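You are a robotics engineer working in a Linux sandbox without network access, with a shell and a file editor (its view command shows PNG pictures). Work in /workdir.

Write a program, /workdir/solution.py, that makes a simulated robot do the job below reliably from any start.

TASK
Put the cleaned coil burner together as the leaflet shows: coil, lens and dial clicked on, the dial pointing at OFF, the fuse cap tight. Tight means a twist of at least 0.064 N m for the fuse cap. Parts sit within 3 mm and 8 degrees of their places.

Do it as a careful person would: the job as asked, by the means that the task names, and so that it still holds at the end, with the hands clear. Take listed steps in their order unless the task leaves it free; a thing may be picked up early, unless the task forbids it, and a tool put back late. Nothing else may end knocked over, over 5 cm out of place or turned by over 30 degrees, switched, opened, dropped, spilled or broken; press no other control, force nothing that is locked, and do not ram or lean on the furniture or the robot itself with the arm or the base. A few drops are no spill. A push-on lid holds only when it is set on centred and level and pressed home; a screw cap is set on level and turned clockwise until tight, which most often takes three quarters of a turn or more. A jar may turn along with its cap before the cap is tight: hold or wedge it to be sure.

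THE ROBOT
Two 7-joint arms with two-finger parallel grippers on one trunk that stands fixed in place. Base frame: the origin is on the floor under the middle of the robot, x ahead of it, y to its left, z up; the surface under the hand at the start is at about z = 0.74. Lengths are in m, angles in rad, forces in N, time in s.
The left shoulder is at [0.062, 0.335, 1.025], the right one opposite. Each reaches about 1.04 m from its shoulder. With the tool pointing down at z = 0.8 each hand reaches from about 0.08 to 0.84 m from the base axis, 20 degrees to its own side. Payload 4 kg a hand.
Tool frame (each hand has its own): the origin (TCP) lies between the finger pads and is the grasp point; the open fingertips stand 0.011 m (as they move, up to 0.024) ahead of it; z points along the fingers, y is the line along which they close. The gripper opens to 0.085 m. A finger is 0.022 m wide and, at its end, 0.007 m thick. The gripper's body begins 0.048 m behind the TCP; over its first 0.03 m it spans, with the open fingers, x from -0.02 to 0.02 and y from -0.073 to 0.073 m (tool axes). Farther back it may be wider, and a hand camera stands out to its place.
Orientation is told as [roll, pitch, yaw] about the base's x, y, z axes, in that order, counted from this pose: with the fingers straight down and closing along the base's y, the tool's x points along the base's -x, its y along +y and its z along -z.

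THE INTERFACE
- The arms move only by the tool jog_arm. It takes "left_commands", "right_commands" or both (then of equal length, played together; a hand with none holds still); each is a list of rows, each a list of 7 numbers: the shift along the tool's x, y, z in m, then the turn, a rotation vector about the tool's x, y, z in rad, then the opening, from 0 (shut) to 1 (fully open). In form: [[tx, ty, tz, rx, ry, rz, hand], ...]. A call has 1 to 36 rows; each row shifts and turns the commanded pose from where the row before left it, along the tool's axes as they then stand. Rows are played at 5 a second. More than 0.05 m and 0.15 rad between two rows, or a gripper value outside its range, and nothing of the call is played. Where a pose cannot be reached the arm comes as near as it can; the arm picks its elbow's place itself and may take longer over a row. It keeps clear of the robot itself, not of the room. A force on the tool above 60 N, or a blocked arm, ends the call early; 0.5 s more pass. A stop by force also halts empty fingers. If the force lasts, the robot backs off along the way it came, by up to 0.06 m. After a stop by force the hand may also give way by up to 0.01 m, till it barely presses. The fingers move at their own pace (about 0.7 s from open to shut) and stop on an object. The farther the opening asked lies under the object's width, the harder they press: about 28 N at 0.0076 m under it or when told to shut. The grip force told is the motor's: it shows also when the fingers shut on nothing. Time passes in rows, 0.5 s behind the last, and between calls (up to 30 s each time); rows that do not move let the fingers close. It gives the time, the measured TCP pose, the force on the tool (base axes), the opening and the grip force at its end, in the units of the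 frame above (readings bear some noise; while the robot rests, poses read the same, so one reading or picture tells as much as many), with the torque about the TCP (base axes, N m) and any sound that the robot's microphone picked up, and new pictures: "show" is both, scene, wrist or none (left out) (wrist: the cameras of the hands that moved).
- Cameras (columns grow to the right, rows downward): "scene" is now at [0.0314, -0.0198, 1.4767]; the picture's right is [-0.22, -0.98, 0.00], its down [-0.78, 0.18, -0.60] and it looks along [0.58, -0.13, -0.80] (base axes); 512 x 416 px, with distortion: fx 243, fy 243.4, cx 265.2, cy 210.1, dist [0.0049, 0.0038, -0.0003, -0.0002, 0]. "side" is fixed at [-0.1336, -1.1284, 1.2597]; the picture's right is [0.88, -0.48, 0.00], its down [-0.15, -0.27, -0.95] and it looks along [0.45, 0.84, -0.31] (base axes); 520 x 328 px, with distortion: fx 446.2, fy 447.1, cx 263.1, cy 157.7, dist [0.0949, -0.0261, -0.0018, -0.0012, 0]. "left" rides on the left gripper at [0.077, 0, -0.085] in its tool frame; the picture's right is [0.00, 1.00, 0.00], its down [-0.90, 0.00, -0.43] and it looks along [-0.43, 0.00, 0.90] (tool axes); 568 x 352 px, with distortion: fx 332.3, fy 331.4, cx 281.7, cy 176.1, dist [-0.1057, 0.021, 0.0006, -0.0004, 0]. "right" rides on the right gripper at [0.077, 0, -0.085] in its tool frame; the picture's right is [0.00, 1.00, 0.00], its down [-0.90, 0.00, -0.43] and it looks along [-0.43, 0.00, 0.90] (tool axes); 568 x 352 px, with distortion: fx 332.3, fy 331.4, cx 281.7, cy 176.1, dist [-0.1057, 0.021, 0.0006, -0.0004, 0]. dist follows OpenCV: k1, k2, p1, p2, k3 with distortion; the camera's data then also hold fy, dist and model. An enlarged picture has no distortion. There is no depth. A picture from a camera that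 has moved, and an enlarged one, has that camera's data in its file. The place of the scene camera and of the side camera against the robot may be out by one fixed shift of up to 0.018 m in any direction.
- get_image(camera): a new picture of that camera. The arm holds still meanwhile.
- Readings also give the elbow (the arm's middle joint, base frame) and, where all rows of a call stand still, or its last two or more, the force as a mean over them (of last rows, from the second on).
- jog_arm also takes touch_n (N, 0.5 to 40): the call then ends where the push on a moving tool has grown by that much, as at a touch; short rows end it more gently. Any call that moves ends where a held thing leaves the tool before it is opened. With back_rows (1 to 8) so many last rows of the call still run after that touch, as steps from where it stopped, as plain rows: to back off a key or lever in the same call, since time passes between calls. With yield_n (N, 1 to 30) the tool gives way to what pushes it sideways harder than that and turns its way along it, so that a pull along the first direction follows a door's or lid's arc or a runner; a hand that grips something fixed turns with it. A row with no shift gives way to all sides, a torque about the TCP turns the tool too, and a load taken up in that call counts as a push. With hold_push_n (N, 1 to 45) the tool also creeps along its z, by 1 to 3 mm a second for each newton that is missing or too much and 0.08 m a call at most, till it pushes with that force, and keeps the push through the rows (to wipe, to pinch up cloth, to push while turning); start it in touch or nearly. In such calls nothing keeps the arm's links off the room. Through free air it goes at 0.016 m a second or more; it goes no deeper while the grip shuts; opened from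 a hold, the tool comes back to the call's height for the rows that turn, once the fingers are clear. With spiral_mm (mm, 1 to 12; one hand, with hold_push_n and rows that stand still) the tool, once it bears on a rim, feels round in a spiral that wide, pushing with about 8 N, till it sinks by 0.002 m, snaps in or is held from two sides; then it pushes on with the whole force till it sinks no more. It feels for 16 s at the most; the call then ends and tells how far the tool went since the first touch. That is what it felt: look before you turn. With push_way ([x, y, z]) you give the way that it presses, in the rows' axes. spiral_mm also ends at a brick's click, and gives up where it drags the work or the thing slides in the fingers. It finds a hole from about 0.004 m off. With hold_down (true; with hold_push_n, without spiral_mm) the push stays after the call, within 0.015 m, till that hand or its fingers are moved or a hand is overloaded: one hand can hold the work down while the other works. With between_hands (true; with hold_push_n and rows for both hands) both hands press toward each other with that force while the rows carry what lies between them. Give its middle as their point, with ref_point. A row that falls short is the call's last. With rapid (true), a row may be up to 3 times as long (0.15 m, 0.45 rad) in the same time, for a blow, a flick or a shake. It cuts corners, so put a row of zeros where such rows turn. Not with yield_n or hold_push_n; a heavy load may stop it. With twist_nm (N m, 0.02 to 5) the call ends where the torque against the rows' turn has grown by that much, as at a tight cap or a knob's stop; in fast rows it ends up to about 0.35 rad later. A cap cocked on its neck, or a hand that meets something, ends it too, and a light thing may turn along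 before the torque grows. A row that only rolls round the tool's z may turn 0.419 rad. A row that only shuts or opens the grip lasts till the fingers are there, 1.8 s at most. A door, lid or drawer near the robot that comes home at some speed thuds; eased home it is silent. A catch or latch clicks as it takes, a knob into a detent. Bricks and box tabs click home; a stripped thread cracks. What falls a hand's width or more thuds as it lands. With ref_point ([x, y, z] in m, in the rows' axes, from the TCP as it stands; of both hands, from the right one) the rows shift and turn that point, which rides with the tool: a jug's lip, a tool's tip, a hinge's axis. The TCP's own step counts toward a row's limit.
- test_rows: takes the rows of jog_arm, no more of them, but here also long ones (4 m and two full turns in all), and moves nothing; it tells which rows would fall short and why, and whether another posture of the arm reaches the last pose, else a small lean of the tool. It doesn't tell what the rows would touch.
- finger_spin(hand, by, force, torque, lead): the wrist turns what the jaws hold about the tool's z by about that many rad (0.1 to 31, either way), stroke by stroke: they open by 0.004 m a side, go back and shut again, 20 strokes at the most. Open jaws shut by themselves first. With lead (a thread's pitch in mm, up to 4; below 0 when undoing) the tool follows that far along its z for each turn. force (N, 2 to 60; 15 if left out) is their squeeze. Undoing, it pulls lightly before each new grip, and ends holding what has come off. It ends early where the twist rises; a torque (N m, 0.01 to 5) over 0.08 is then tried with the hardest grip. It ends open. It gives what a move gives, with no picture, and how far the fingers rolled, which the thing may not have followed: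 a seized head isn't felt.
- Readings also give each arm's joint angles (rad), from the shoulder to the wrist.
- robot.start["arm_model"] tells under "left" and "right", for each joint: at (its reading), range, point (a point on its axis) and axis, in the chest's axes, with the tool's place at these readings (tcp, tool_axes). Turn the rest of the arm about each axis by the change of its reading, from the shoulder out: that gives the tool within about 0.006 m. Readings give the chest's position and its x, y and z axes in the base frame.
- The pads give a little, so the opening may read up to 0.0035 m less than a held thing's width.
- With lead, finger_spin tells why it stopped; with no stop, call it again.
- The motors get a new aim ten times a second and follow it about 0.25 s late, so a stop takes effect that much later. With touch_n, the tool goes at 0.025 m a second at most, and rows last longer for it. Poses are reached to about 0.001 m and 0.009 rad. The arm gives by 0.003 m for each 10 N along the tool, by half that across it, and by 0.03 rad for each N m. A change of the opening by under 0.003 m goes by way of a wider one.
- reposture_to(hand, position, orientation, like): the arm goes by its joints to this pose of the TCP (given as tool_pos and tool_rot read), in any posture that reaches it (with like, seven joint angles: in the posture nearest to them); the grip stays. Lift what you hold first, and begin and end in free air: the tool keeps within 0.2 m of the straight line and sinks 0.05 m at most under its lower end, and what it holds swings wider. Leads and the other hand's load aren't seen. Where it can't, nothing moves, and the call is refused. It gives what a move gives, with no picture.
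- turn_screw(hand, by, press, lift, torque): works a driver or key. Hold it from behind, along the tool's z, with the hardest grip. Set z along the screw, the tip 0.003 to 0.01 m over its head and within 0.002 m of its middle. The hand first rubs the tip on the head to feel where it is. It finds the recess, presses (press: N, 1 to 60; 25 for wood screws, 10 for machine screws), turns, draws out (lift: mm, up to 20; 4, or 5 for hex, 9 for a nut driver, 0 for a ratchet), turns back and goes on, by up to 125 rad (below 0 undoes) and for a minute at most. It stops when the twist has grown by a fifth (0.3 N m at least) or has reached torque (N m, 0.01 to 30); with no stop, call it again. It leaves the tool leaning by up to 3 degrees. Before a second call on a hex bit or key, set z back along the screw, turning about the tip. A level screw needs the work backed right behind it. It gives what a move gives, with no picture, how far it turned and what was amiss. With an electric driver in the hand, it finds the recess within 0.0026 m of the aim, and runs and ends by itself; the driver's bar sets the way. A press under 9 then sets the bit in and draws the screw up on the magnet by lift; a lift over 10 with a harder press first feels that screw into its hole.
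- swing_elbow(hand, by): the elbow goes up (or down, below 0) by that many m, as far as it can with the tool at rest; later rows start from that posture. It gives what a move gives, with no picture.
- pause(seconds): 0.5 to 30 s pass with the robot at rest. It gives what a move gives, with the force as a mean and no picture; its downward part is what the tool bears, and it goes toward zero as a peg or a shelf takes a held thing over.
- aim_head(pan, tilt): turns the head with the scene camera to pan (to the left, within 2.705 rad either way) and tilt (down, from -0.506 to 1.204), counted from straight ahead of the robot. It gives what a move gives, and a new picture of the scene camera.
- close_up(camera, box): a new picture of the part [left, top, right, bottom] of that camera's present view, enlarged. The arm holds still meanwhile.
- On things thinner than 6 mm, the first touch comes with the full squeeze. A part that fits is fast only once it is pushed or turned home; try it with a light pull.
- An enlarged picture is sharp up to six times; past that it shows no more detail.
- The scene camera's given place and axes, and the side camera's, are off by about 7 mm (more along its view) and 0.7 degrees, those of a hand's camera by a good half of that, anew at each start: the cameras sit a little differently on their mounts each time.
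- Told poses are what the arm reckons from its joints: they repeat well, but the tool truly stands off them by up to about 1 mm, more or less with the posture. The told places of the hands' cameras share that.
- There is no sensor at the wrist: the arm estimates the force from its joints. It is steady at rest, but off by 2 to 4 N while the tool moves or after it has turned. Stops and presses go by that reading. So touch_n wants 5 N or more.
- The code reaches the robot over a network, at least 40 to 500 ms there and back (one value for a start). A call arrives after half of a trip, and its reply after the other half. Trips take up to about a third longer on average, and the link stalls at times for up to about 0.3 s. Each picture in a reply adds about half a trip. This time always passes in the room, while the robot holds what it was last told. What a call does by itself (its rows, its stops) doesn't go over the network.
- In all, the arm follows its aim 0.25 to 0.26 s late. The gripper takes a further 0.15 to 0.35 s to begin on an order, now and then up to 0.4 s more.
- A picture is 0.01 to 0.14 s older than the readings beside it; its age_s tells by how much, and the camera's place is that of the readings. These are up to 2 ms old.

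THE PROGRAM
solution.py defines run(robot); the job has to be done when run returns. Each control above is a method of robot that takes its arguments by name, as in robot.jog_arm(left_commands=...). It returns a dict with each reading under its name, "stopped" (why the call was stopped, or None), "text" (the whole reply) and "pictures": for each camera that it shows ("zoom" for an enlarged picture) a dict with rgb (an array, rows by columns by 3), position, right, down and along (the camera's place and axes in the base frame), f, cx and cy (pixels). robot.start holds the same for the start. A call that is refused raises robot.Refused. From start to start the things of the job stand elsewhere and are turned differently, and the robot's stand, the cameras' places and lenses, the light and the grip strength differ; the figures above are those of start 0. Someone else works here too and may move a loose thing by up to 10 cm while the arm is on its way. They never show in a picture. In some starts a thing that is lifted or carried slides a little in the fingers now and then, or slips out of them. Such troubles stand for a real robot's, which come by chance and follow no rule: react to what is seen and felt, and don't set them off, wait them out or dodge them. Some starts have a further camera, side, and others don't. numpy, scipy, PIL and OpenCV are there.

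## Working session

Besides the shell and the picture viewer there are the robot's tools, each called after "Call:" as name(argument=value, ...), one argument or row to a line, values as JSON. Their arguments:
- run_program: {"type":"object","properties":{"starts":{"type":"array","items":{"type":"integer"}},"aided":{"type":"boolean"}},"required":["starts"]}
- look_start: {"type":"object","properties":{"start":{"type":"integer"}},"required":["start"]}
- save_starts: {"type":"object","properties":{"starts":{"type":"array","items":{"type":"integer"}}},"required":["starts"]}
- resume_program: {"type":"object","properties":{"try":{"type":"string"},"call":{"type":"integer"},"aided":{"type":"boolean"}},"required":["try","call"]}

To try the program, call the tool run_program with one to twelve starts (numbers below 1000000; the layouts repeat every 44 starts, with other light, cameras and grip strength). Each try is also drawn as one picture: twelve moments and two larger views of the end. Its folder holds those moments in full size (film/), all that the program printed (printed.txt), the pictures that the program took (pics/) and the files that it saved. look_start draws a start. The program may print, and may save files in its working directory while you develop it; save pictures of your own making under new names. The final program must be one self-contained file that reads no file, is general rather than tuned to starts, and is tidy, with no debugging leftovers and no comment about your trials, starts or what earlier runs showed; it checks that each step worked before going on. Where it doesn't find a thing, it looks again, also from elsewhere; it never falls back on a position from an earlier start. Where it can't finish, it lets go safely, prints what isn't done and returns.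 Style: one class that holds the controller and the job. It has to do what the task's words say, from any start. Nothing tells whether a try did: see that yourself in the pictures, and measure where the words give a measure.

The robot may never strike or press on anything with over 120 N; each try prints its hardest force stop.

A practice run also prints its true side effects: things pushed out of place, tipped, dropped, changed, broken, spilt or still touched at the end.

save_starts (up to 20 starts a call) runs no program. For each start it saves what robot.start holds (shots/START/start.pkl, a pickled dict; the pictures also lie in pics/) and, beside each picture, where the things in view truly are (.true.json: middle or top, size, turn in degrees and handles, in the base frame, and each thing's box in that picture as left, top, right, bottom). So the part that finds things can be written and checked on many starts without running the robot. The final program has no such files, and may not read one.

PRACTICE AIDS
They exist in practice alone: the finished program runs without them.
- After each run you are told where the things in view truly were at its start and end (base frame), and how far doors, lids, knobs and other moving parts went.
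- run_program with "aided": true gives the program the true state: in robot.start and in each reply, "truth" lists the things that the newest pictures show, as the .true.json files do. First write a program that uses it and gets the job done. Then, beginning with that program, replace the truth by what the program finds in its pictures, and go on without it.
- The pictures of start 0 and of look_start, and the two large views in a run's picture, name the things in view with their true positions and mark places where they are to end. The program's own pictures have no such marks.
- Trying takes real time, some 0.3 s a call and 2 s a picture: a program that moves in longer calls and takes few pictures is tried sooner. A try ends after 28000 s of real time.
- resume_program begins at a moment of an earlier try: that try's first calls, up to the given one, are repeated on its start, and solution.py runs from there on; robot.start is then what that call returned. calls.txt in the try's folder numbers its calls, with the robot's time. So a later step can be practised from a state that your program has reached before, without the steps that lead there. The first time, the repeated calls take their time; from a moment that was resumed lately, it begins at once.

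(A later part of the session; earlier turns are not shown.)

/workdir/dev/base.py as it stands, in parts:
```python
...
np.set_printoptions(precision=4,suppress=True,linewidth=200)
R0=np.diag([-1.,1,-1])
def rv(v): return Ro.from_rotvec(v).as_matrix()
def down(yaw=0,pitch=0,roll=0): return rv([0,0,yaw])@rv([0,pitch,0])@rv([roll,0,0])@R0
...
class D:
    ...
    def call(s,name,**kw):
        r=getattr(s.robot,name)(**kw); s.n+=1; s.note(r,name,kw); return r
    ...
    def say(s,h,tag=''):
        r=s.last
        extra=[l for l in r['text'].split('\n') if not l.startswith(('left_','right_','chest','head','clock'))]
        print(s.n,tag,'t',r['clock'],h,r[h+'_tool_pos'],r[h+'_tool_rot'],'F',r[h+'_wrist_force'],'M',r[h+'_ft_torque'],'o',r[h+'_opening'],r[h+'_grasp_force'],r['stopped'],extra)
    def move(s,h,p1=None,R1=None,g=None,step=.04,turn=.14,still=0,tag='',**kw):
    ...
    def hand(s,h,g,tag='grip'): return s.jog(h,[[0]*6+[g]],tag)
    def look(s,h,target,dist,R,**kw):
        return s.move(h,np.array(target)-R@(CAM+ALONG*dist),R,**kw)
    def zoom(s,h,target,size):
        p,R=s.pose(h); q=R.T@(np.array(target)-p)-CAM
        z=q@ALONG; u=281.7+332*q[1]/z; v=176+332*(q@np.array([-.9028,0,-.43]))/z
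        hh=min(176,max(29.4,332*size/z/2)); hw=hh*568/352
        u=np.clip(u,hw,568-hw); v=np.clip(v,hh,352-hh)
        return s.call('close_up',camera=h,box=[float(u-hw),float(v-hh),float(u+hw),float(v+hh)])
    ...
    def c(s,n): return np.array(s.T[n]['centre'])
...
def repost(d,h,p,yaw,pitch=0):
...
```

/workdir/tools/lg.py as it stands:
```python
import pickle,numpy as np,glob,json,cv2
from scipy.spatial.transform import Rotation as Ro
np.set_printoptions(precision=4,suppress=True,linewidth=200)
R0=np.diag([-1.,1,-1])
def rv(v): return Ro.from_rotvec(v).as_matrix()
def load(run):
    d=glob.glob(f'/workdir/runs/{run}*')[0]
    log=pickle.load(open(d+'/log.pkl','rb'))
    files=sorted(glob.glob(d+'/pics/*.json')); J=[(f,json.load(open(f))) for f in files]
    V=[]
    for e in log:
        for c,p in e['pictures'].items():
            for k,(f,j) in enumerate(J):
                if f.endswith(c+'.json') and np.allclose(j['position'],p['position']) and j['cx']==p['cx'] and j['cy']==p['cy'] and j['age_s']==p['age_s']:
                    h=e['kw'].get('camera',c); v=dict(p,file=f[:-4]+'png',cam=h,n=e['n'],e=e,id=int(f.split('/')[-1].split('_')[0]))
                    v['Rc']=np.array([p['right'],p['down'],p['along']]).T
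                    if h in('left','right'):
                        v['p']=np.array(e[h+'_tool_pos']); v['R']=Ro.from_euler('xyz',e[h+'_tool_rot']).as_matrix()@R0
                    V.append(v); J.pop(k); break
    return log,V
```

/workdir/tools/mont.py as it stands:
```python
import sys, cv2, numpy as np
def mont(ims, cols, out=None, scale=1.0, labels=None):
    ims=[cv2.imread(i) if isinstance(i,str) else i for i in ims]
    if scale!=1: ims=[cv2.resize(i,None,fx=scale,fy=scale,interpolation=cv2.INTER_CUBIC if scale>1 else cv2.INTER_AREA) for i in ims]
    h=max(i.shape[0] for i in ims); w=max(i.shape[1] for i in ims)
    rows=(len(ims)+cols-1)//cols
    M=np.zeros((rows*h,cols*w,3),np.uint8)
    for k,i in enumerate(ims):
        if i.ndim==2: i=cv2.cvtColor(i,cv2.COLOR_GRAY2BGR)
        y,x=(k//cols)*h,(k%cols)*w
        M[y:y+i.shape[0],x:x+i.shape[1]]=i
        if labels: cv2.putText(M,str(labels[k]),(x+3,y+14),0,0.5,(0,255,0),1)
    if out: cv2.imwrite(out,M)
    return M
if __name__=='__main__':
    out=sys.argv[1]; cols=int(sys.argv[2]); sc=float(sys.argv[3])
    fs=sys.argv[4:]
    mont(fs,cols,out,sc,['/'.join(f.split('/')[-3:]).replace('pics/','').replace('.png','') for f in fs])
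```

Call:
run_program(
  starts=[9],
  aided=true,
)

```text
start 9: the program ran to its end; ended at 64 s after 53 calls; force stops 0; side effects: none; picture: runs/004_start9/film.png
truly, at the start (base frame, m): drip bowl middle [0.356, 0.204, 0.759], turned -90.0 degrees; trim ring middle [0.521, 0.204, 0.755], turned -90.0 degrees; fuse middle [0.331, -0.131, 0.766], turned -90.0 degrees; crumb tray middle [0.387, -0.216, 0.762], turned -90.0 degrees; heating coil middle [0.534, -0.218, 0.76], turned -83.0 degrees; heat dial middle [0.301, 0.031, 0.76], turned -117.0 degrees; lamp lens middle [0.407, 0.12, 0.757], turned -93.0 degrees; fuse cap middle [0.365, -0.016, 0.763], turned -167.0 degrees; sesame tin middle [0.556, -0.36, 0.759], turned -82.0 degrees; coil burner middle [0.502, 0.004, 0.784], turned -90.0 degrees; starch packet middle [0.471, -0.403, 0.758], turned -85.0 degrees; bamboo board middle [0.451, 0.004, 0.752], turned -90.0 degrees; mirin flask middle [0.391, -0.405, 0.756], turned -94.0 degrees; ginger tin middle [0.561, -0.44, 0.76], turned -102.0 degrees; burner leaflet middle [0.824, -0.087, 0.873], turned -91.0 degrees; tamari flask middle [0.316, -0.405, 0.756], turned -87.0 degrees
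truly, at the end (base frame, m): drip bowl middle [0.356, 0.204, 0.759], turned -90.0 degrees; trim ring middle [0.521, 0.204, 0.755], turned -90.0 degrees; fuse middle [0.331, -0.131, 0.766], turned -90.0 degrees; crumb tray middle [0.387, -0.216, 0.762], turned -90.0 degrees; heating coil middle [0.534, -0.218, 0.76], turned -83.0 degrees; heat dial middle [0.301, 0.031, 0.76], turned -117.0 degrees; lamp lens middle [0.407, 0.12, 0.757], turned -93.0 degrees; fuse cap middle [0.365, -0.016, 0.763], turned -167.0 degrees; mirin flask middle [0.391, -0.405, 0.756], turned -94.0 degrees; coil burner middle [0.502, 0.004, 0.784], turned -90.0 degrees; starch packet middle [0.471, -0.403, 0.758], turned -85.0 degrees; tamari flask middle [0.316, -0.405, 0.756], turned -87.0 degrees; white cruet middle [0.666, 0.219, 0.778], turned -50.0 degrees; bamboo board middle [0.451, 0.004, 0.752], turned -90.0 degrees; yellow shaker middle [0.661, 0.289, 0.766], turned -90.0 degrees; sesame tin middle [0.556, -0.36, 0.759], turned -82.0 degrees
3002, 1.0] [-0.006, -0.003, 1.571] F [-0.2, 0.3, 4.3] M [0.0, -0.11, -0.11] o 0.0852 0.1 None ["right joints allow a turn about the tool's z of: [1.396, -4.887]"]
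31 again err [-0.6  1.2  0.3] [4. 4. 1.] t 43.1 right [0.3994, -0.2988, 1.0003] [0.004, -0.004, 1.571] F [0.5, -0.7, 3.3] M [0.22, -0.08, -0.14] o 0.0852 0.0 None ["right joints allow a turn about the tool's z of: [1.396, -4.887]"]
32  err [-0.   0.4  0.6] [-2.  2. -2.] t 45.1 left [0.356, 0.2141, 0.9233] [0.002, 0.302, 1.569] F [-0.5, -0.4, -1.6] M [0.37, -0.14, -0.06] o 0.0852 0.0 None ["left joints allow a turn about the tool's z of: [3.316, -4.887]"]
35  err [ 0.4 -0.6 -0.7] [-1. -2.  1.] t 48.4 left [0.3563, 0.0812, 0.8677] [-0.002, -0.599, 1.572] F [-1.4, 4.0, -1.8] M [-0.22, 0.03, -0.34] o 0.0852 0.0 None ["left joints allow a turn about the tool's z of: [3.316, -4.887]"]
38  err [-0.3  0.5  0.2] [ 5. -2. -2.] t 51.3 left [0.5207, 0.2142, 0.9189] [-0.002, 0.295, 1.567] F [-1.5, 1.1, -0.4] M [-0.13, -0.3, -0.11] o 0.0852 0.1 None ["left joints allow a turn about the tool's z of: [2.618, -5.236]"]
41  err [ 0.5 -0.4  0.4] [-5. -2.  7.] t 54.2 left [0.5214, 0.0814, 0.8648] [-0.002, -0.595, 1.578] F [-0.5, 3.3, 0.0] M [-0.34, 0.24, -0.25] o 0.0852 0.1 None ["left joints allow a turn about the tool's z of: [2.618, -4.538]"]
44  err [ 0.8 -0.7  0.6] [-3. -7. -6.] t 56.2 left [0.4508, 0.1993, 0.9506] [-0.007, 0.003, 1.564] F [0.5, 1.4, -0.4] M [-0.06, 0.11, -0.27] o 0.0852 0.0 None ["left joints allow a turn about the tool's z of: [2.967, -5.411]"]
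45 grip t 57.0 left [0.451, 0.1995, 0.9509] [-0.003, 0.002, 1.566] F [1.1, 0.5, 0.1] M [-0.02, 0.07, -0.2] o 0.0852 0.0 None ["left joints allow a turn about the tool's z of: [2.967, -5.411]"]
47 grip t 58.7 left [0.451, 0.1995, 0.9508] [-0.002, 0.002, 1.566] F [1.4, 1.0, 0.4] M [-0.12, 0.04, -0.22] o 0.0432 0.0 None ["left joints allow a turn about the tool's z of: [2.967, -5.411]"]
49 grip t 60.1 left [0.451, 0.1995, 0.9508] [-0.002, 0.002, 1.566] F [1.9, 0.9, 0.3] M [-0.13, 0.17, -0.24] o 0.0172 0.0 None ["left joints allow a turn about the tool's z of: [2.967, -5.411]"]
51 grip t 61.5 left [0.451, 0.1995, 0.9508] [-0.002, 0.002, 1.566] F [1.7, 0.9, 0.1] M [-0.16, 0.12, -0.18] o 0.0 30.0 None ["left joints allow a turn about the tool's z of: [2.967, -5.411]"]
53 grip t 63.5 left [0.451, 0.1995, 0.9508] [-0.002, 0.002, 1.566] F [1.2, 1.3, -0.2] M [-0.1, 0.1, -0.17] o 0.0852 0.1 None ["left joints allow a turn about the tool's z of: [2.967, -5.411]"]
```

```bash
cd /workdir; sed -e 's/\["\(right\|left\) joints allow.*//' runs/004*/printed.txt | head -32 | cut -c1-150; python3 tools/mont.py v/a.png 3 1 runs/004*/pics/*zoom.png
```

```text
1 repost t 3.9 left [0.3999, 0.3302, 1.0201] [0.0, -0.002, 1.569] F [0.3, 0.5, 1.8] M [0.24, -0.15, -0.1] o 0.0852 0.0 None []
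[-0.297, 0.127, -0.332, 1.819, 0.045, 1.203, 1.524]
2 repost t 16.9 right [0.4499, -0.3005, 1.0199] [0.003, 0.003, 1.567] F [0.7, -0.6, 2.9] M [0.33, 0.11, 0.1] o 0.0852 0.1 None []
[-0.03, 0.236, -0.131, 1.677, 0.035, 1.234, -1.682]
3  err [0.2 0.9 0.3] [ 0. -2.  8.] t 18.5 right [0.5271, -0.2059, 0.8737] [-0.002, -0.6, 1.579] F [-0.8, -0.1, 4.3] M [-0.14, -0.18, -0.08] o 0.0852 0
4  t 20.1 right [0.5269, -0.2058, 0.8741] [-0.005, -0.6, 1.58] F [-0.9, 0.3, 4.9] M [-0.31, -0.12, -0.07] o 0.0852 0.1 None []
[-0.342, 0.688, -0.356, 1.731, -0.508, 0.859, -1.15]
7  err [ 0.3 -0.3 -0.2] [ 4.  2. -1.] t 21.9 right [0.5746, -0.1795, 0.8631] [0.0, -0.604, 1.999] F [-1.5, 0.7, 3.9] M [-0.22, -0.45, -0.08] o 0.0852 
8  t 23.5 right [0.5746, -0.1796, 0.8631] [-0.002, -0.602, 1.997] F [-0.8, 0.4, 3.7] M [-0.13, -0.42, -0.1] o 0.0852 0.0 None []
[-0.202, 0.92, -0.367, 1.267, -0.288, 1.229, -1.077]
11  err [ 0.2 -0.4  1.1] [ 5. -3. -1.] t 25.8 right [0.4502, -0.2504, 0.9511] [-0.003, -0.005, 1.569] F [-0.2, -0.2, 4.3] M [0.19, -0.1, -0.08] o 0.08
12 pause t 26.9 right [0.4505, -0.2501, 0.9509] [-0.002, -0.004, 1.571] F [-0.5, 0.0, 4.9] M [0.05, -0.18, -0.03] o 0.0852 0.1 None []
13 pause t 28.0 right [0.4506, -0.2501, 0.951] [-0.002, -0.004, 1.571] F [-0.5, 0.3, 4.9] M [0.05, -0.23, -0.05] o 0.0852 0.0 None []
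14 pause t 29.1 right [0.4505, -0.2501, 0.9509] [-0.002, -0.004, 1.571] F [-0.8, 0.3, 4.6] M [0.04, -0.29, -0.04] o 0.0852 0.1 None []
15 zero t 29.9 right [0.4506, -0.2501, 0.9509] [-0.002, -0.004, 1.571] F [-0.6, -0.2, 4.7] M [0.1, -0.25, -0.05] o 0.0852 0.1 None 
16 zero t 30.7 right [0.4506, -0.2501, 0.9509] [-0.002, -0.004, 1.571] F [-0.4, -0.5, 4.1] M [0.15, -0.22, -0.03] o 0.0852 0.1 None 
17 x+.3 t 31.5 right [0.4506, -0.2501, 0.9509] [-0.002, -0.004, 1.571] F [-0.3, 0.2, 4.2] M [0.04, -0.18, -0.03] o 0.0852 0.1 None 
18 x+.3 t 32.3 right [0.4506, -0.2501, 0.9509] [-0.002, -0.004, 1.571] F [-0.2, 0.9, 4.3] M [-0.08, -0.13, -0.03] o 0.0852 0.1 None 
19 x+.3 t 33.1 right [0.4503, -0.2511, 0.9507] [-0.002, -0.004, 1.571] F [-0.6, 0.9, 3.2] M [-0.09, -0.2, 0.0] o 0.0852 0.1 None 
20 x+.3 t 33.9 right [0.4503, -0.2511, 0.9509] [-0.002, -0.004, 1.571] F [-0.8, 0.2, 3.2] M [0.02, -0.22, -0.01] o 0.0852 0.0 None 
21 x+.3 t 34.7 right [0.4503, -0.2511, 0.9508] [-0.002, -0.004, 1.571] F [-0.7, -0.4, 2.9] M [0.1, -0.18, -0.01] o 0.0852 0.1 None 
22 y+.3 t 35.5 right [0.4503, -0.2511, 0.9508] [-0.002, -0.004, 1.571] F [-0.7, 0.1, 3.2] M [-0.01, -0.21, 0.01] o 0.0852 0.1 None 
23 y+.3 t 36.3 right [0.4492, -0.2509, 0.9508] [-0.002, -0.004, 1.571] F [-1.3, -1.6, 5.2] M [0.22, -0.27, -0.01] o 0.0852 0.1 None 
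24 y+.3 t 37.1 right [0.4493, -0.2509, 0.9509] [-0.002, -0.004, 1.571] F [-0.9, -1.4, 4.9] M [0.24, -0.25, 0.0] o 0.0852 0.0 None 
25 y+.3 t 37.9 right [0.4493, -0.2509, 0.9508] [-0.002, -0.004, 1.571] F [-0.9, -1.2, 4.4] M [0.2, -0.22, 0.01] o 0.0852 0.1 None 
26 y+.3 t 38.7 right [0.4485, -0.2507, 0.951] [-0.002, -0.004, 1.571] F [-2.2, -1.2, 2.9] M [0.17, -0.39, 0.04] o 0.0852 0.1 None 
27  err [ 0.1 -0.6 -0.1] [-3.  4. -1.] t 39.9 right [0.4001, -0.3006, 0.9999] [0.004, 0.003, 1.569] F [-0.6, -0.2, 2.9] M [0.19, -0.12, -0.08] o 0.085
28 again err [ 0.4 -0.1  0. ] [-5.  5.  1.] t 40.7 right [0.4004, -0.3001, 1.0] [0.005, 0.005, 1.571] F [-0.7, -0.8, 3.2] M [0.23, -0.2, -0.14] o 0.08
29 again err [ 0.2 -0.2 -0.2] [ 3. -4.  1.] t 41.5 right [0.4002, -0.3002, 0.9998] [-0.004, -0.003, 1.571] F [0.0, 0.5, 3.8] M [-0.06, -0.02, -0.09] o
30 again err [ 0.3 -0.2  0. ] [ 3. -6.  1.] t 42.3 right [0.4003, -0.3002, 1.0] [-0.006, -0.003, 1.571] F [-0.2, 0.3, 4.3] M [0.0, -0.11, -0.11] o 0.0
31 again err [-0.6  1.2  0.3] [4. 4. 1.] t 43.1 right [0.3994, -0.2988, 1.0003] [0.004, -0.004, 1.571] F [0.5, -0.7, 3.3] M [0.22, -0.08, -0.14] o 0.0
32  err [-0.   0.4  0.6] [-2.  2. -2.] t 45.1 left [0.356, 0.2141, 0.9233] [0.002, 0.302, 1.569] F [-0.5, -0.4, -1.6] M [0.37, -0.14, -0.06] o 0.0852 
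```

View /workdir/v/a.png

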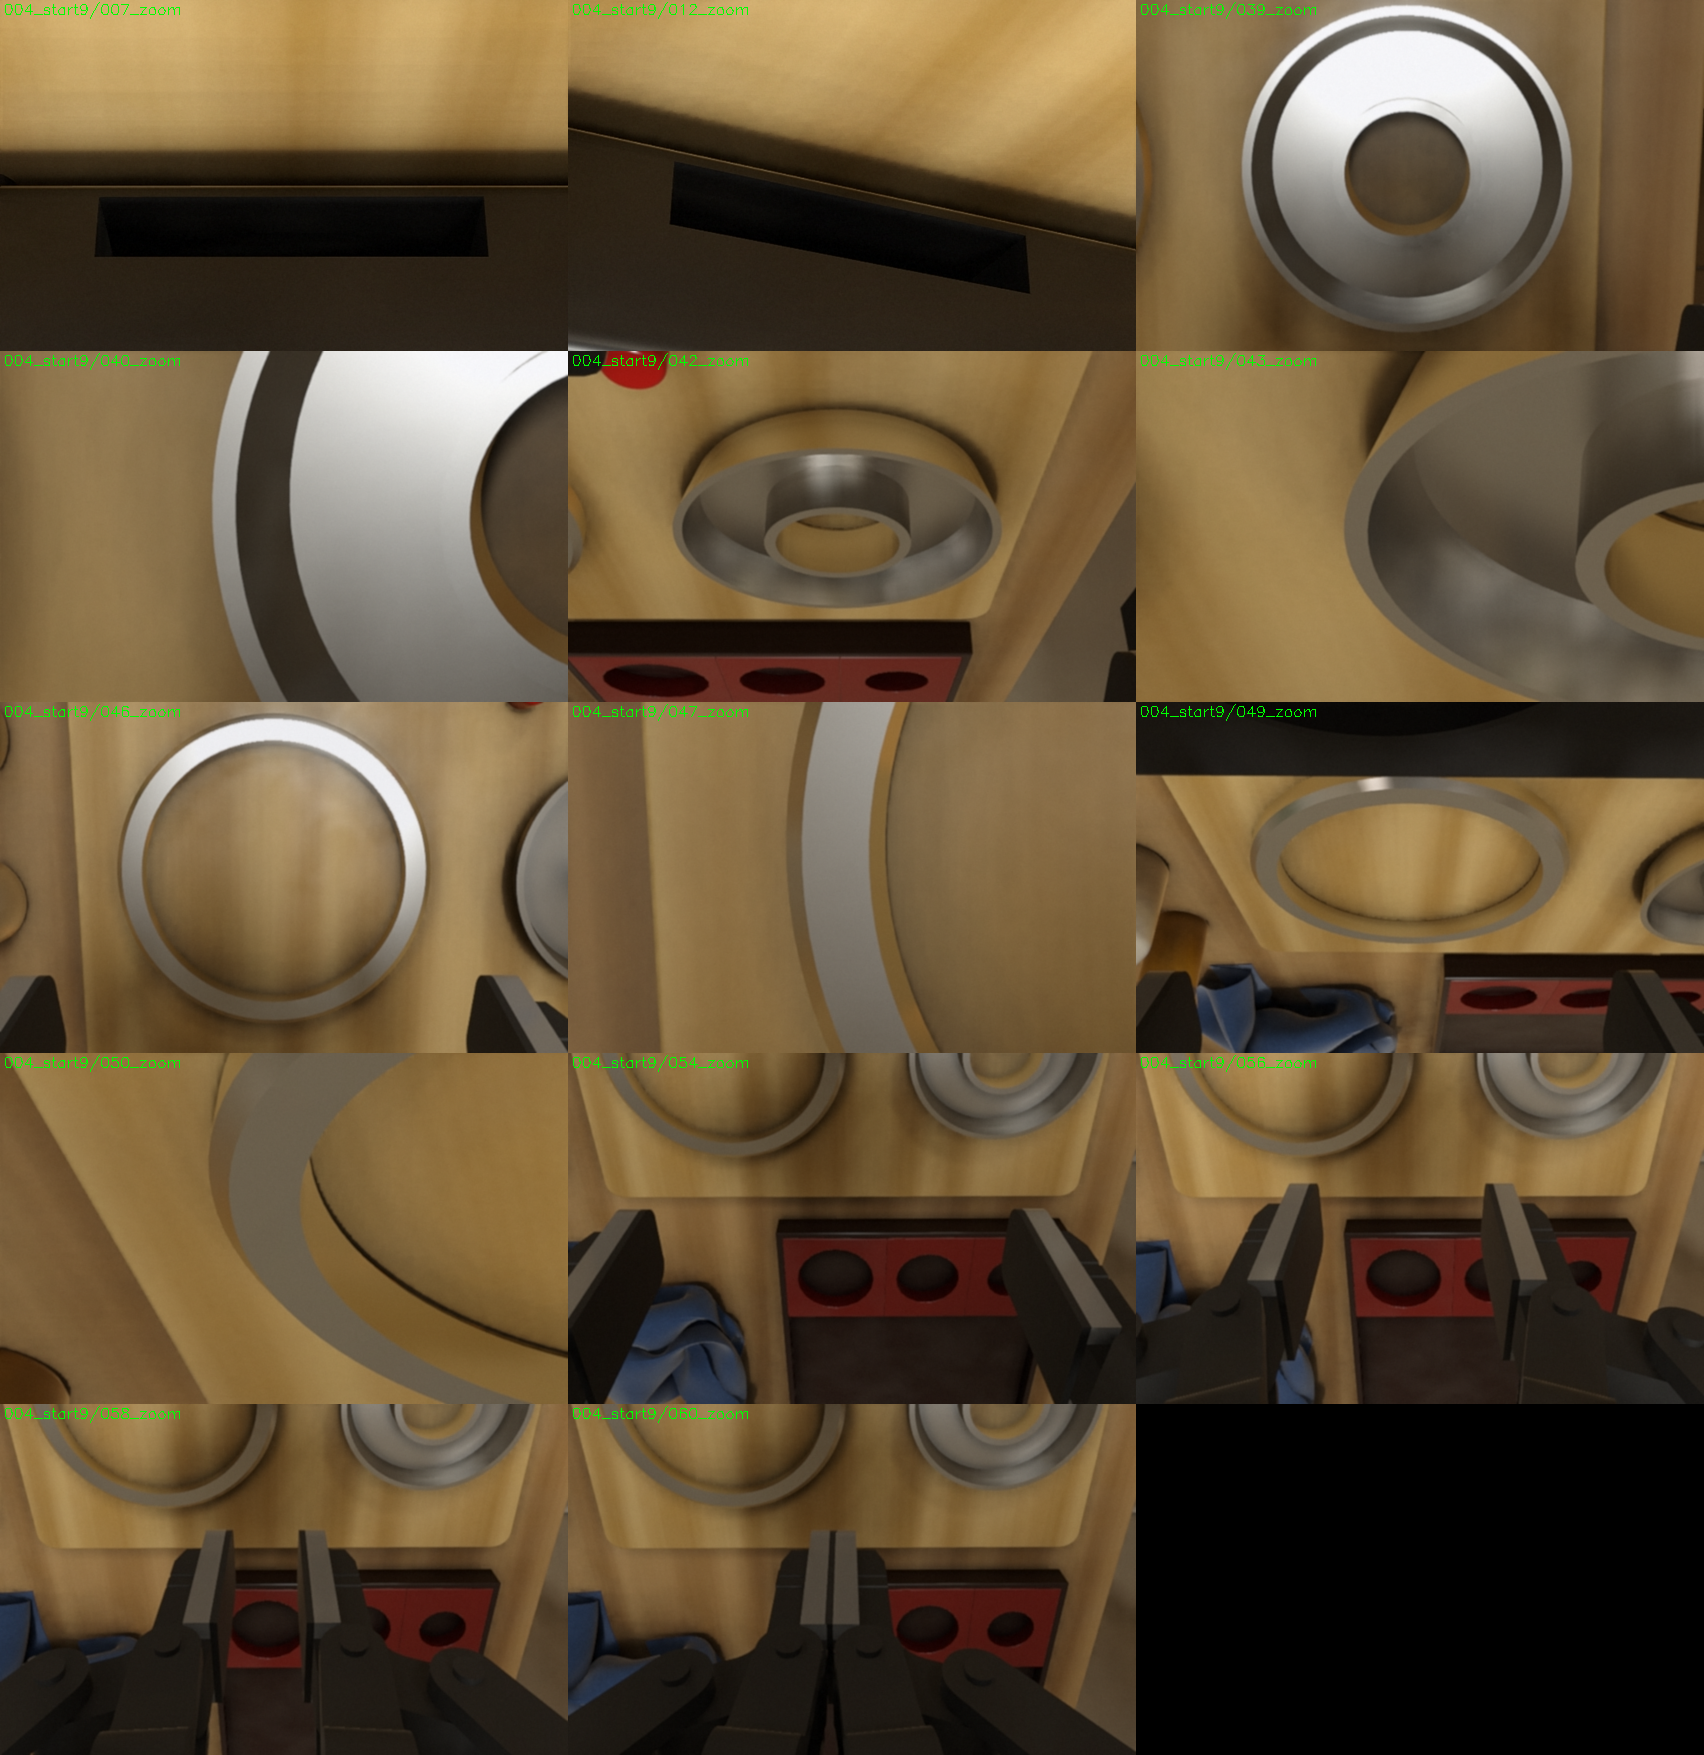

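```bash
cd /workdir; cat > tools/tri.py <<'EOF'
from lg import *
from scipy.optimize import least_squares
log,V=load('003'); W={v['id']:v for v in V}
log,V=load('004'); W.update({100+v['id']:v for v in V})
obs={'shaft':[(8,283,152),(15,197,207),(21,373,200)],'holder':[(9,242,168),(16,186,241)],'lamp':[(10,308,146),(17,212,173)],
'pinA':[(11,229,208),(18,229,258)],'pinB':[(11,350,207),(18,298,168)],'ped':[(11,288,168),(18,258,174)],
'O_LO':[(8,469,149),(15,318,33),(21,408,316)],'O_OFF':[(15,86,63),(21,500,110)],
's1':[(107,99,197),(112,107,162)],'s2':[(107,95,257),(112,102,224)],'s3':[(107,484,197),(112,458,236)],'s4':[(107,488,257),(112,462,293)]}
names=list(obs)
def res(x):
    r=[x[:3]/.004,x[3:6]/.007]
    for i,n in enumerate(names):
        for k,u,w in obs[n]:
            v=W[k]; R=v['Rc']@rv(x[3:6]); p=v['position']+v['Rc']@x[:3]; q=R.T@(x[6+3*i:9+3*i]-p)
            r.append([v['cx']+v['f']*q[0]/q[2]-u,v['cy']+v['f']*q[1]/q[2]-w])
    return np.concatenate(r)
s=least_squares(res,np.r_[np.zeros(6),np.tile([.5,0,.8],len(names))])
print(s.x[:6],np.round(s.fun,1))
for i,n in enumerate(names): print(n,np.round((s.x[6+3*i:9+3*i]-[.502,.004,.75])*1000,1))
EOF
cd tools; python3 tri.py
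```

```text
[-0.001  -0.0018  0.0017  0.0013  0.0014 -0.0004] [-0.2 -0.5  0.4  0.2  0.2 -0.1  0.5 -0.2 -1.9 -0.6 -2.   0.9 -0.1  0.3 -0.2 -0.3  0.3 -0.5  0.3  0.5 -0.1  0.2 -0.1 -0.2 -0.1  0.3 -0.1 -0.3  0.3 -0.6  0.3  0.6  2.   0.3 -1.3  0.4 -1.3 -0.8  1.7
  0.8  1.7 -0.9  0.1  0.9  0.1 -0.9  0.   0.6  0.1 -0.6  0.   0.5  0.1 -0.5 -0.  -0.  -0.   0. ]
shaft [-80.3  -0.8  66.4]
holder [-79.5 -55.9  71.2]
lamp [-80.8  54.6  62.2]
pinA [23.5 -7.9 61.1]
pinB [23.2  8.6 61.3]
ped [23.6  0.2 50. ]
O_LO [-78.4  21.8  53.4]
O_OFF [-100.6    2.9   53.2]
s1 [ 60.3 -80.   12.5]
s2 [ 60.2 -79.5  25.6]
s3 [-15.9 -80.8  12.3]
s4 [-15.7 -80.8  25.5]
```

```bash
cd /workdir; python3 - <<'EOF'
s=open('dev/base.py').read()
s=s.replace("R0=np.diag","import builtins\ndef print(*a):\n    with open('trace.txt','a') as f: builtins.print(*a,file=f)\nR0=np.diag",1)
s=s.replace("('left_','right_','chest','head','clock')","('left_','right_','chest','head','clock','left joints','right joints')")
open('dev/base.py','w').write(s)
EOF
cat > dev/e3.py <<'EOF'
def job(d):
    B=d.c('coil burner'); O=B*[1,1,0]+[0,0,.75]
    h='right'
    repost(d,'left',[.35,.40,1.02],1.57)
    repost(d,'right',[.42,-.20,1.02],-.3)
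    d.move(h,[.36,-.10,.90],down(-.0),still=3)
    for g,boxes in ((1,([30,205,267,352],[300,205,537,352])),(.5,([165,205,402,352],)),(0.15,([165,205,402,352],))):
        d.hand(h,g)
        for b in boxes: d.call('close_up',camera=h,box=b); d.log[-1]['what']='fingers'
    d.hand(h,1)
    def z(what,t,s): d.zoom(h,t,s); d.log[-1]['what']=what
    for yaw,pitch in ((0,0),(-.5,-.4),(-1.57,0),(-2.3,.3),(-3.14,0),(-4,0),(-4.71,-.4)):
        d.look(h,O+[-.02,0,.05],.25,down(yaw,pitch),still=3); d.call('pause',seconds=1)
        z('burner',O+[0,0,.05],.25); z('burner',O+[-.08,-.035,.055],.07); z('burner',O+[-.08,.035,.055],.07); z('burner',O+[.024,0,.05],.05)
    z('burner',O+[.024,-.08,.02],.07)
    C={n:d.c(n) for n in ('heating coil','crumb tray','fuse cap','heat dial','lamp lens')}; C['fuse']=B+[-.171,-.135,-.018]
    S={'heating coil':.13,'crumb tray':.15,'drip bowl':.13,'trim ring':.16}
    d.move(h,[.4,-.15,.95],down(-4.2))
    for yaw,pitch in ((-4.2,0),(-2.2,0),(-.2,-.3)):
        for n in C:
            d.look(h,C[n],.23,down(yaw,pitch),still=3); d.call('pause',seconds=1); z(n,C[n],S.get(n,.05))
    d.move(h,[.4,-.35,1.0],down(-.5))
    h='left'
    d.move(h,[.42,.15,.90],down(1.2),still=3)
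    for g,boxes in ((1,([30,205,267,352],[300,205,537,352])),(.5,([165,205,402,352],)),(0.15,([165,205,402,352],))):
        d.hand(h,g)
        for b in boxes: d.call('close_up',camera=h,box=b); d.log[-1]['what']='fingers'
    d.hand(h,1)
    for yaw,pitch in ((.5,0),(2.6,0),(4.7,-.3)):
        for n in ('drip bowl','trim ring'):
            d.look(h,d.c(n),.25,down(yaw,pitch),still=3); d.call('pause',seconds=1); z(n,d.c(n),S[n])
        d.look(h,O+[-.02,0,.05],.25,down(yaw,pitch),still=3); d.call('pause',seconds=1)
        z('burner',O+[-.08,-.035,.055],.07); z('burner',O+[-.08,.035,.055],.07); z('burner',O+[.024,0,.05],.05)
EOF
cat dev/base.py dev/e3.py > solution.py
```

```text
(no output)
```

Call:
run_program(
  starts=[9,53,97],
  aided=true,
)

```text
start 9: the program ran to its end; ended at 176 s after 152 calls; force stops 0; side effects: none; picture: runs/005_start9/film.png
truly, at the start (base frame, m): drip bowl middle [0.356, 0.204, 0.759], turned -90.0 degrees; trim ring middle [0.521, 0.204, 0.755], turned -90.0 degrees; fuse middle [0.331, -0.131, 0.766], turned -90.0 degrees; crumb tray middle [0.387, -0.216, 0.762], turned -90.0 degrees; heating coil middle [0.534, -0.218, 0.76], turned -83.0 degrees; heat dial middle [0.301, 0.031, 0.76], turned -117.0 degrees; lamp lens middle [0.407, 0.12, 0.757], turned -93.0 degrees; fuse cap middle [0.365, -0.016, 0.763], turned -167.0 degrees; sesame tin middle [0.556, -0.36, 0.759], turned -82.0 degrees; coil burner middle [0.502, 0.004, 0.784], turned -90.0 degrees; starch packet middle [0.471, -0.403, 0.758], turned -85.0 degrees; bamboo board middle [0.451, 0.004, 0.752], turned -90.0 degrees; mirin flask middle [0.391, -0.405, 0.756], turned -94.0 degrees; ginger tin middle [0.561, -0.44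, 0.76], turned -102.0 degrees; burner leaflet middle [0.824, -0.087, 0.873], turned -91.0 degrees; tamari flask middle [0.316, -0.405, 0.756], turned -87.0 degrees
truly, at the end (base frame, m): drip bowl middle [0.356, 0.204, 0.759], turned -90.0 degrees; trim ring middle [0.521, 0.204, 0.755], turned -90.0 degrees; fuse middle [0.331, -0.131, 0.766], turned -90.0 degrees; crumb tray middle [0.387, -0.216, 0.762], turned -90.0 degrees; heating coil middle [0.534, -0.218, 0.76], turned -83.0 degrees; heat dial middle [0.301, 0.031, 0.76], turned -117.0 degrees; lamp lens middle [0.407, 0.12, 0.757], turned -93.0 degrees; fuse cap middle [0.365, -0.016, 0.763], turned -167.0 degrees; coil burner middle [0.502, 0.004, 0.784], turned -90.0 degrees; bamboo board middle [0.451, 0.004, 0.752], turned -90.0 degrees; mirin flask middle [0.391, -0.405, 0.756], turned -94.0 degrees; green teacup middle [0.674, 0.139, 0.773], turned -90.0 degrees; starch packet middle [0.471, -0.403, 0.758], turned -85.0 degrees; tamari flask middle [0.316, -0.405, 0.756], turned -87.0 degrees; white cruet middle [0.666, 0.219, 0.778], turned -50.0 degrees; sesame tin middle [0.556, -0.36, 0.759], turned -82.0 degrees
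truly, parts that move: brown carton left wall turns from 90 (shut) to 0 (open) degrees: 2 at the start, 2 to 2 on the way, 2 at the end; brown carton left bottom flap turns from 90 (shut) to 0 (open) degrees: 0 at the start, 0 to 0 on the way, 0 at the end

start 53: the program ran to its end; ended at 172 s after 152 calls; force stops 0; side effects: none; picture: runs/005_start53/film.png
truly, at the start (base frame, m): drip bowl middle [0.356, 0.204, 0.759], turned -90.0 degrees; trim ring middle [0.521, 0.204, 0.755], turned -90.0 degrees; fuse middle [0.331, -0.131, 0.766], turned -90.0 degrees; crumb tray middle [0.387, -0.216, 0.762], turned -90.0 degrees; heating coil middle [0.534, -0.218, 0.76], turned -83.0 degrees; heat dial middle [0.301, 0.031, 0.76], turned -116.0 degrees; lamp lens middle [0.407, 0.12, 0.757], turned -93.0 degrees; fuse cap middle [0.365, -0.016, 0.763], turned -167.0 degrees; sesame tin middle [0.556, -0.36, 0.759], turned -82.0 degrees; starch packet middle [0.471, -0.403, 0.758], turned -85.0 degrees; coil burner middle [0.502, 0.004, 0.784], turned -90.0 degrees; mirin flask middle [0.391, -0.405, 0.756], turned -94.0 degrees; ginger tin middle [0.561, -0.44, 0.76], turned -102.0 degrees; bamboo board middle [0.451, 0.004, 0.752], turned -90.0 degrees; tamari flask middle [0.316, -0.405, 0.756], turned -87.0 degrees; white cruet middle [0.666, 0.219, 0.778], turned -50.0 degrees
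truly, at the end (base frame, m): drip bowl middle [0.356, 0.204, 0.759], turned -90.0 degrees; trim ring middle [0.521, 0.204, 0.755], turned -90.0 degrees; fuse middle [0.331, -0.131, 0.766], turned -90.0 degrees; crumb tray middle [0.387, -0.216, 0.762], turned -90.0 degrees; heating coil middle [0.534, -0.218, 0.76], turned -83.0 degrees; heat dial middle [0.301, 0.031, 0.76], turned -116.0 degrees; lamp lens middle [0.407, 0.12, 0.757], turned -93.0 degrees; fuse cap middle [0.365, -0.016, 0.763], turned -167.0 degrees; coil burner middle [0.502, 0.004, 0.784], turned -90.0 degrees; bamboo board middle [0.451, 0.004, 0.752], turned -90.0 degrees; mirin flask middle [0.391, -0.405, 0.756], turned -94.0 degrees; green teacup middle [0.674, 0.139, 0.773], turned -90.0 degrees; starch packet middle [0.471, -0.403, 0.758], turned -85.0 degrees; tamari flask middle [0.316, -0.405, 0.756], turned -87.0 degrees; white cruet middle [0.666, 0.219, 0.778], turned -50.0 degrees; sesame tin middle [0.556, -0.36, 0.759], turned -82.0 degrees
truly, parts that move: brown carton left wall turns from 90 (shut) to 0 (open) degrees: 2 at the start, 2 to 2 on the way, 2 at the end; brown carton left bottom flap turns from 90 (shut) to 0 (open) degrees: 0 at the start, 0 to 0 on the way, 0 at the end

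start 97: the program ran to its end; ended at 182 s after 152 calls; force stops 0; side effects: none; picture: runs/005_start97/film.png
truly, at the start (base frame, m): drip bowl middle [0.356, 0.204, 0.759], turned -90.0 degrees; trim ring middle [0.521, 0.204, 0.755], turned -90.0 degrees; fuse middle [0.331, -0.131, 0.766], turned -90.0 degrees; crumb tray middle [0.387, -0.216, 0.762], turned -90.0 degrees; heating coil middle [0.534, -0.218, 0.76], turned -83.0 degrees; heat dial middle [0.301, 0.031, 0.76], turned -116.0 degrees; lamp lens middle [0.407, 0.12, 0.757], turned -93.0 degrees; fuse cap middle [0.365, -0.016, 0.763], turned -167.0 degrees; sesame tin middle [0.556, -0.36, 0.759], turned -82.0 degrees; coil burner middle [0.502, 0.004, 0.784], turned -90.0 degrees; starch packet middle [0.471, -0.403, 0.758], turned -85.0 degrees; mirin flask middle [0.391, -0.405, 0.756], turned -94.0 degrees; bamboo board middle [0.451, 0.004, 0.752], turned -90.0 degrees; ginger tin middle [0.561, -0.44, 0.76], turned -102.0 degrees; tamari flask middle [0.316, -0.405, 0.756], turned -87.0 degrees; white cruet middle [0.666, 0.219, 0.778], turned -50.0 degrees
truly, at the end (base frame, m): drip bowl middle [0.356, 0.204, 0.759], turned -90.0 degrees; trim ring middle [0.521, 0.204, 0.755], turned -90.0 degrees; fuse middle [0.331, -0.131, 0.766], turned -90.0 degrees; crumb tray middle [0.387, -0.216, 0.762], turned -90.0 degrees; heating coil middle [0.534, -0.218, 0.76], turned -83.0 degrees; heat dial middle [0.301, 0.031, 0.76], turned -116.0 degrees; lamp lens middle [0.407, 0.12, 0.757], turned -93.0 degrees; fuse cap middle [0.365, -0.016, 0.763], turned -167.0 degrees; coil burner middle [0.502, 0.004, 0.784], turned -90.0 degrees; bamboo board middle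 [0.451, 0.004, 0.752], turned -90.0 degrees; mirin flask middle [0.391, -0.405, 0.756], turned -94.0 degrees; green teacup middle [0.674, 0.139, 0.773], turned -90.0 degrees; starch packet middle [0.471, -0.403, 0.758], turned -85.0 degrees; tamari flask middle [0.316, -0.405, 0.756], turned -87.0 degrees; white cruet middle [0.666, 0.219, 0.778], turned -50.0 degrees; sesame tin middle [0.556, -0.36, 0.759], turned -82.0 degrees
truly, parts that move: brown carton left wall turns from 90 (shut) to 0 (open) degrees: 2 at the start, 2 to 2 on the way, 2 at the end; brown carton left bottom flap turns from 90 (shut) to 0 (open) degrees: 0 at the start, 0 to 0 on the way, 0 at the end
```

```bash
cd /workdir; ls runs; grep -h reach runs/00[567]*/trace.txt | cut -c1-250; cd tools; python3 -c "
from lg import *
from mont import mont
F=[]
for r in ('005','006'):
    log,V=load(r); F+=[v['file'] for v in V if v['e'].get('what')=='fingers'][:4]
mont(F[:4]+F[6:],2,'../v/a.png',1.5)
"
```

```text
002_start0
003_start9
004_start9
005_start53
005_start9
005_start97Traceback (most recent call last):
  File "<string>", line 6, in <module>
    log,V=load(r); F+=[v['file'] for v in V if v['e'].get('what')=='fingers'][:4]
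          ~~~~^^^
  File "/workdir/tools/lg.py", line 7, in load
    d=glob.glob(f'/workdir/runs/{run}*')[0]
      ~~~~~~~~~~~~~~~~~~~~~~~~~~~~~~~~~~^^^
IndexError: list index out of range
```

View /workdir/v/a.png

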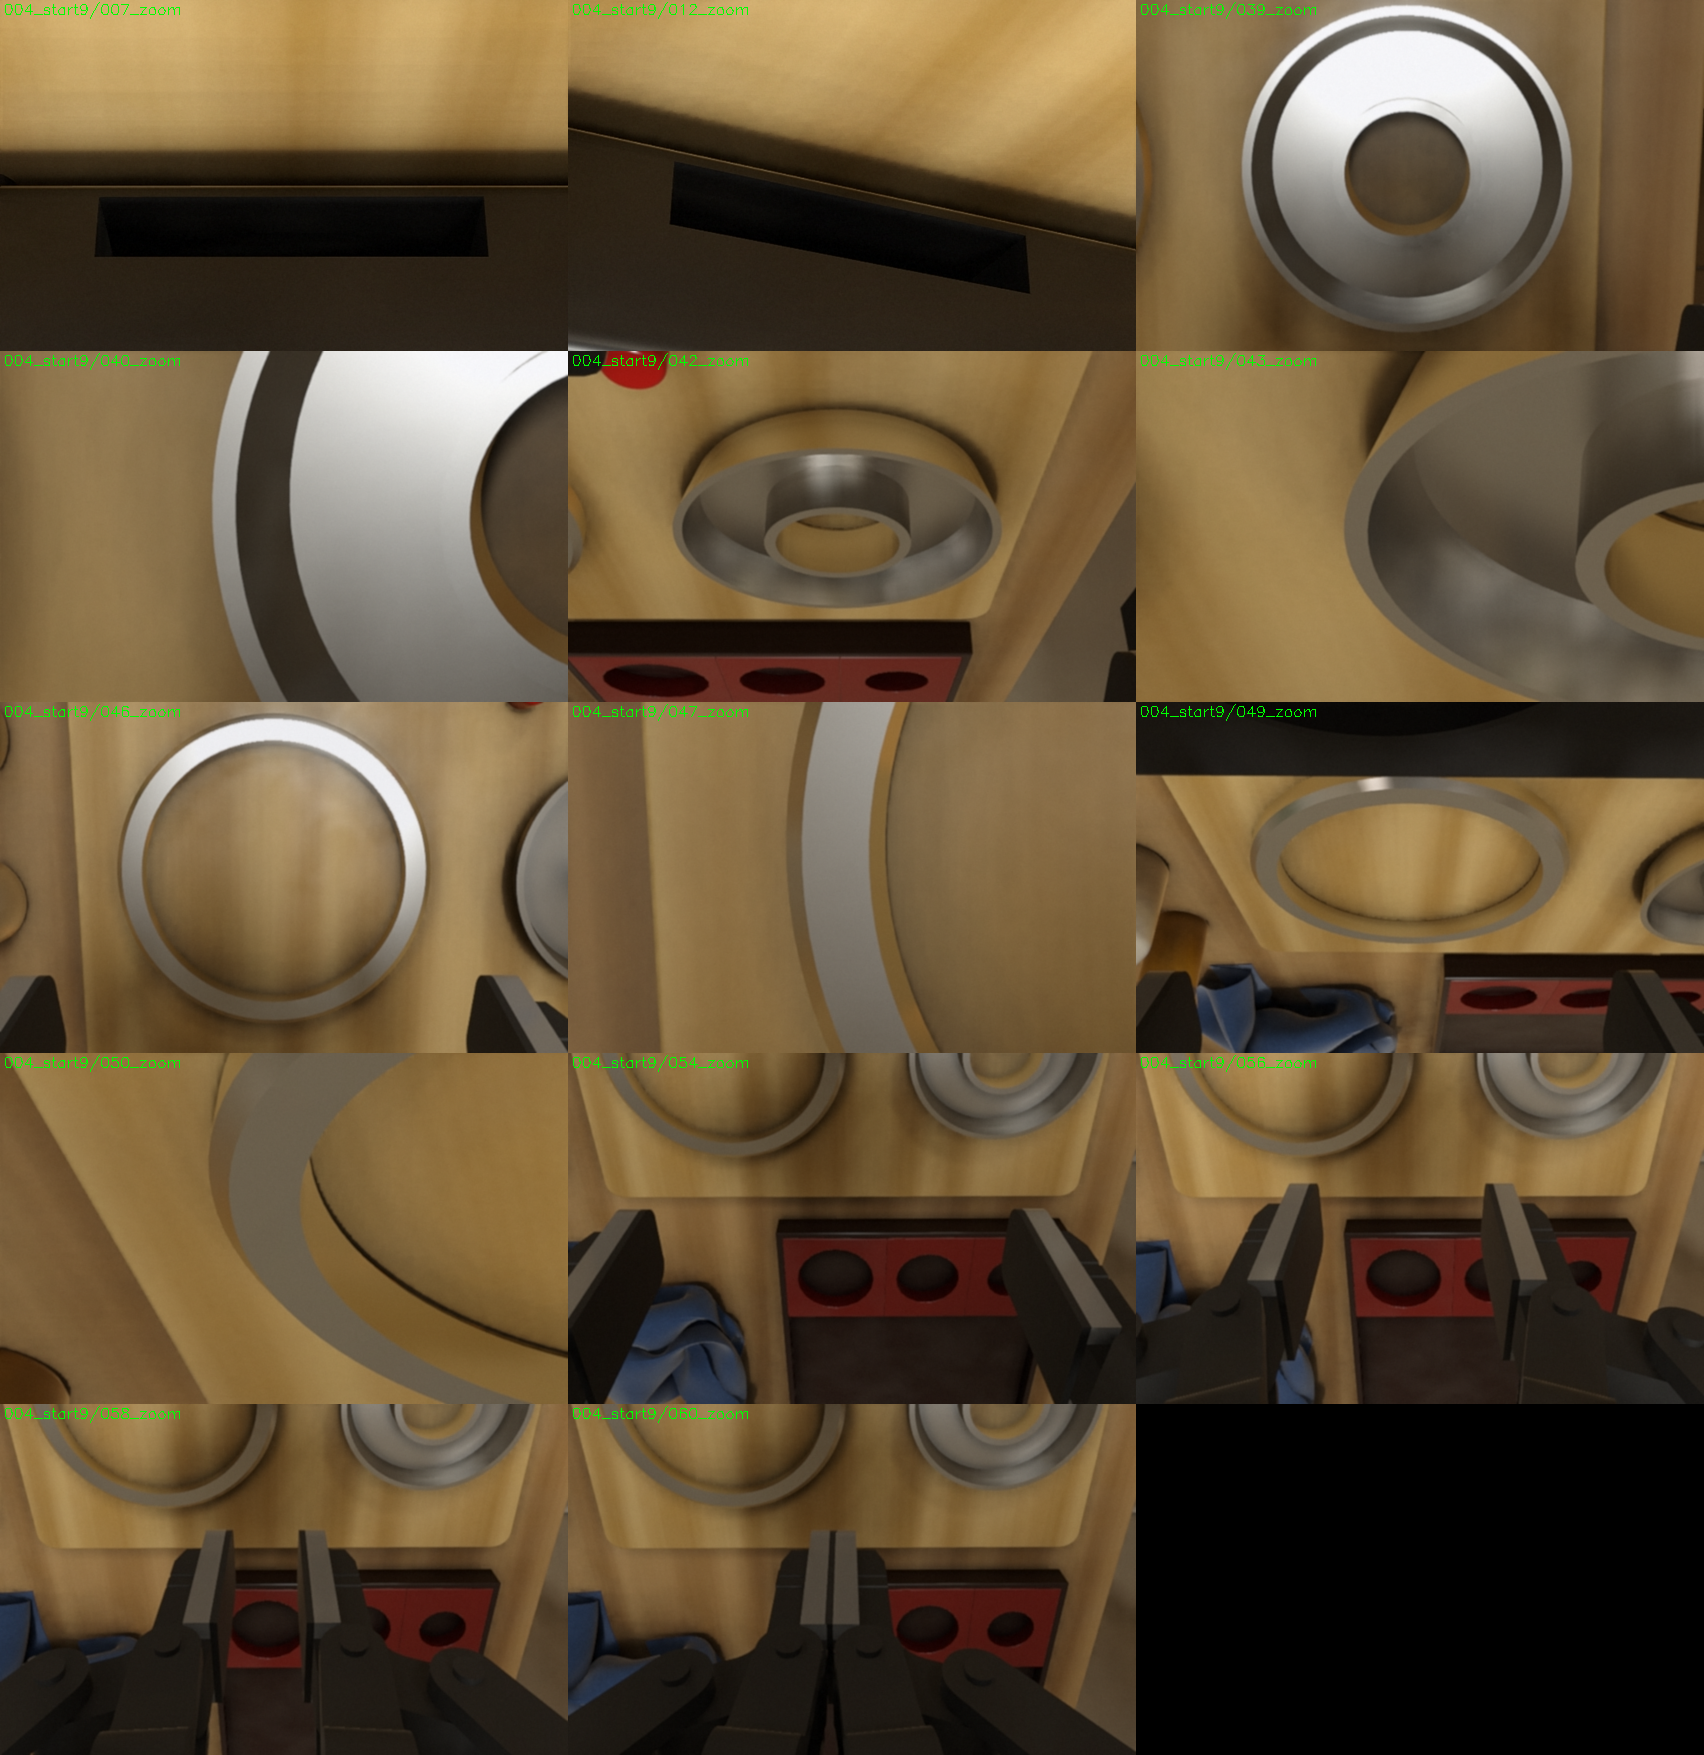

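```bash
cd /workdir/tools; rm -f ../v/*.png; sed -i "s|d=glob.glob(f'/workdir/runs/{run}\*')\[0\]|d=sorted(glob.glob(f'/workdir/runs/{run}*'))[0]|" lg.py; python3 -c "
from lg import *
from mont import mont
F=[]
for r in ('005_start9','005_start53'):
    log,V=load(r); F+=[v['file'] for v in V if v['e'].get('what')=='fingers'][:4]
    for h in ('left','right'):
        W=[v for v in V if v['cam']==h and v['n']>0]
        A=np.concatenate([np.c_[v['R'],np.eye(3)] for v in W]); b=np.concatenate([v['position']-v['p'] for v in W])
        x=np.linalg.lstsq(A,b)[0]; print(x*1000,np.std(A@x-b)*1000, np.mean([v['R'].T@v['Rc'] for v in W],0).ravel())
mont([F[0],F[2],F[3],F[6]],2,'../v/a.png',1.3)
"
```

```text
[ 76.9457  -0.0009 -84.6575   0.0596  -0.609   -0.1563] 0.1218151165768101 [ 0.0015 -0.9028 -0.43    1.      0.0013  0.0007 -0.0001 -0.43    0.9028]
[ 76.8014  -0.0232 -84.8887  -1.4632   0.3696  -0.2253] 0.16501755183585712 [ 0.0015 -0.9027 -0.4302  1.      0.0013  0.0007 -0.0001 -0.4302  0.9027]
[ 76.3726   0.0841 -83.4639  -0.0923  -0.6866  -0.0378] 0.14474671921380833 [ 0.0018 -0.9024 -0.4309  1.      0.0012  0.0015 -0.0009 -0.4309  0.9024]
[ 76.8961  -0.1132 -84.3132  -1.466    0.7114   0.2655] 0.17004315210620335 [ 0.0012 -0.9027 -0.4304  1.      0.001   0.0007 -0.0002 -0.4304  0.9026]
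```

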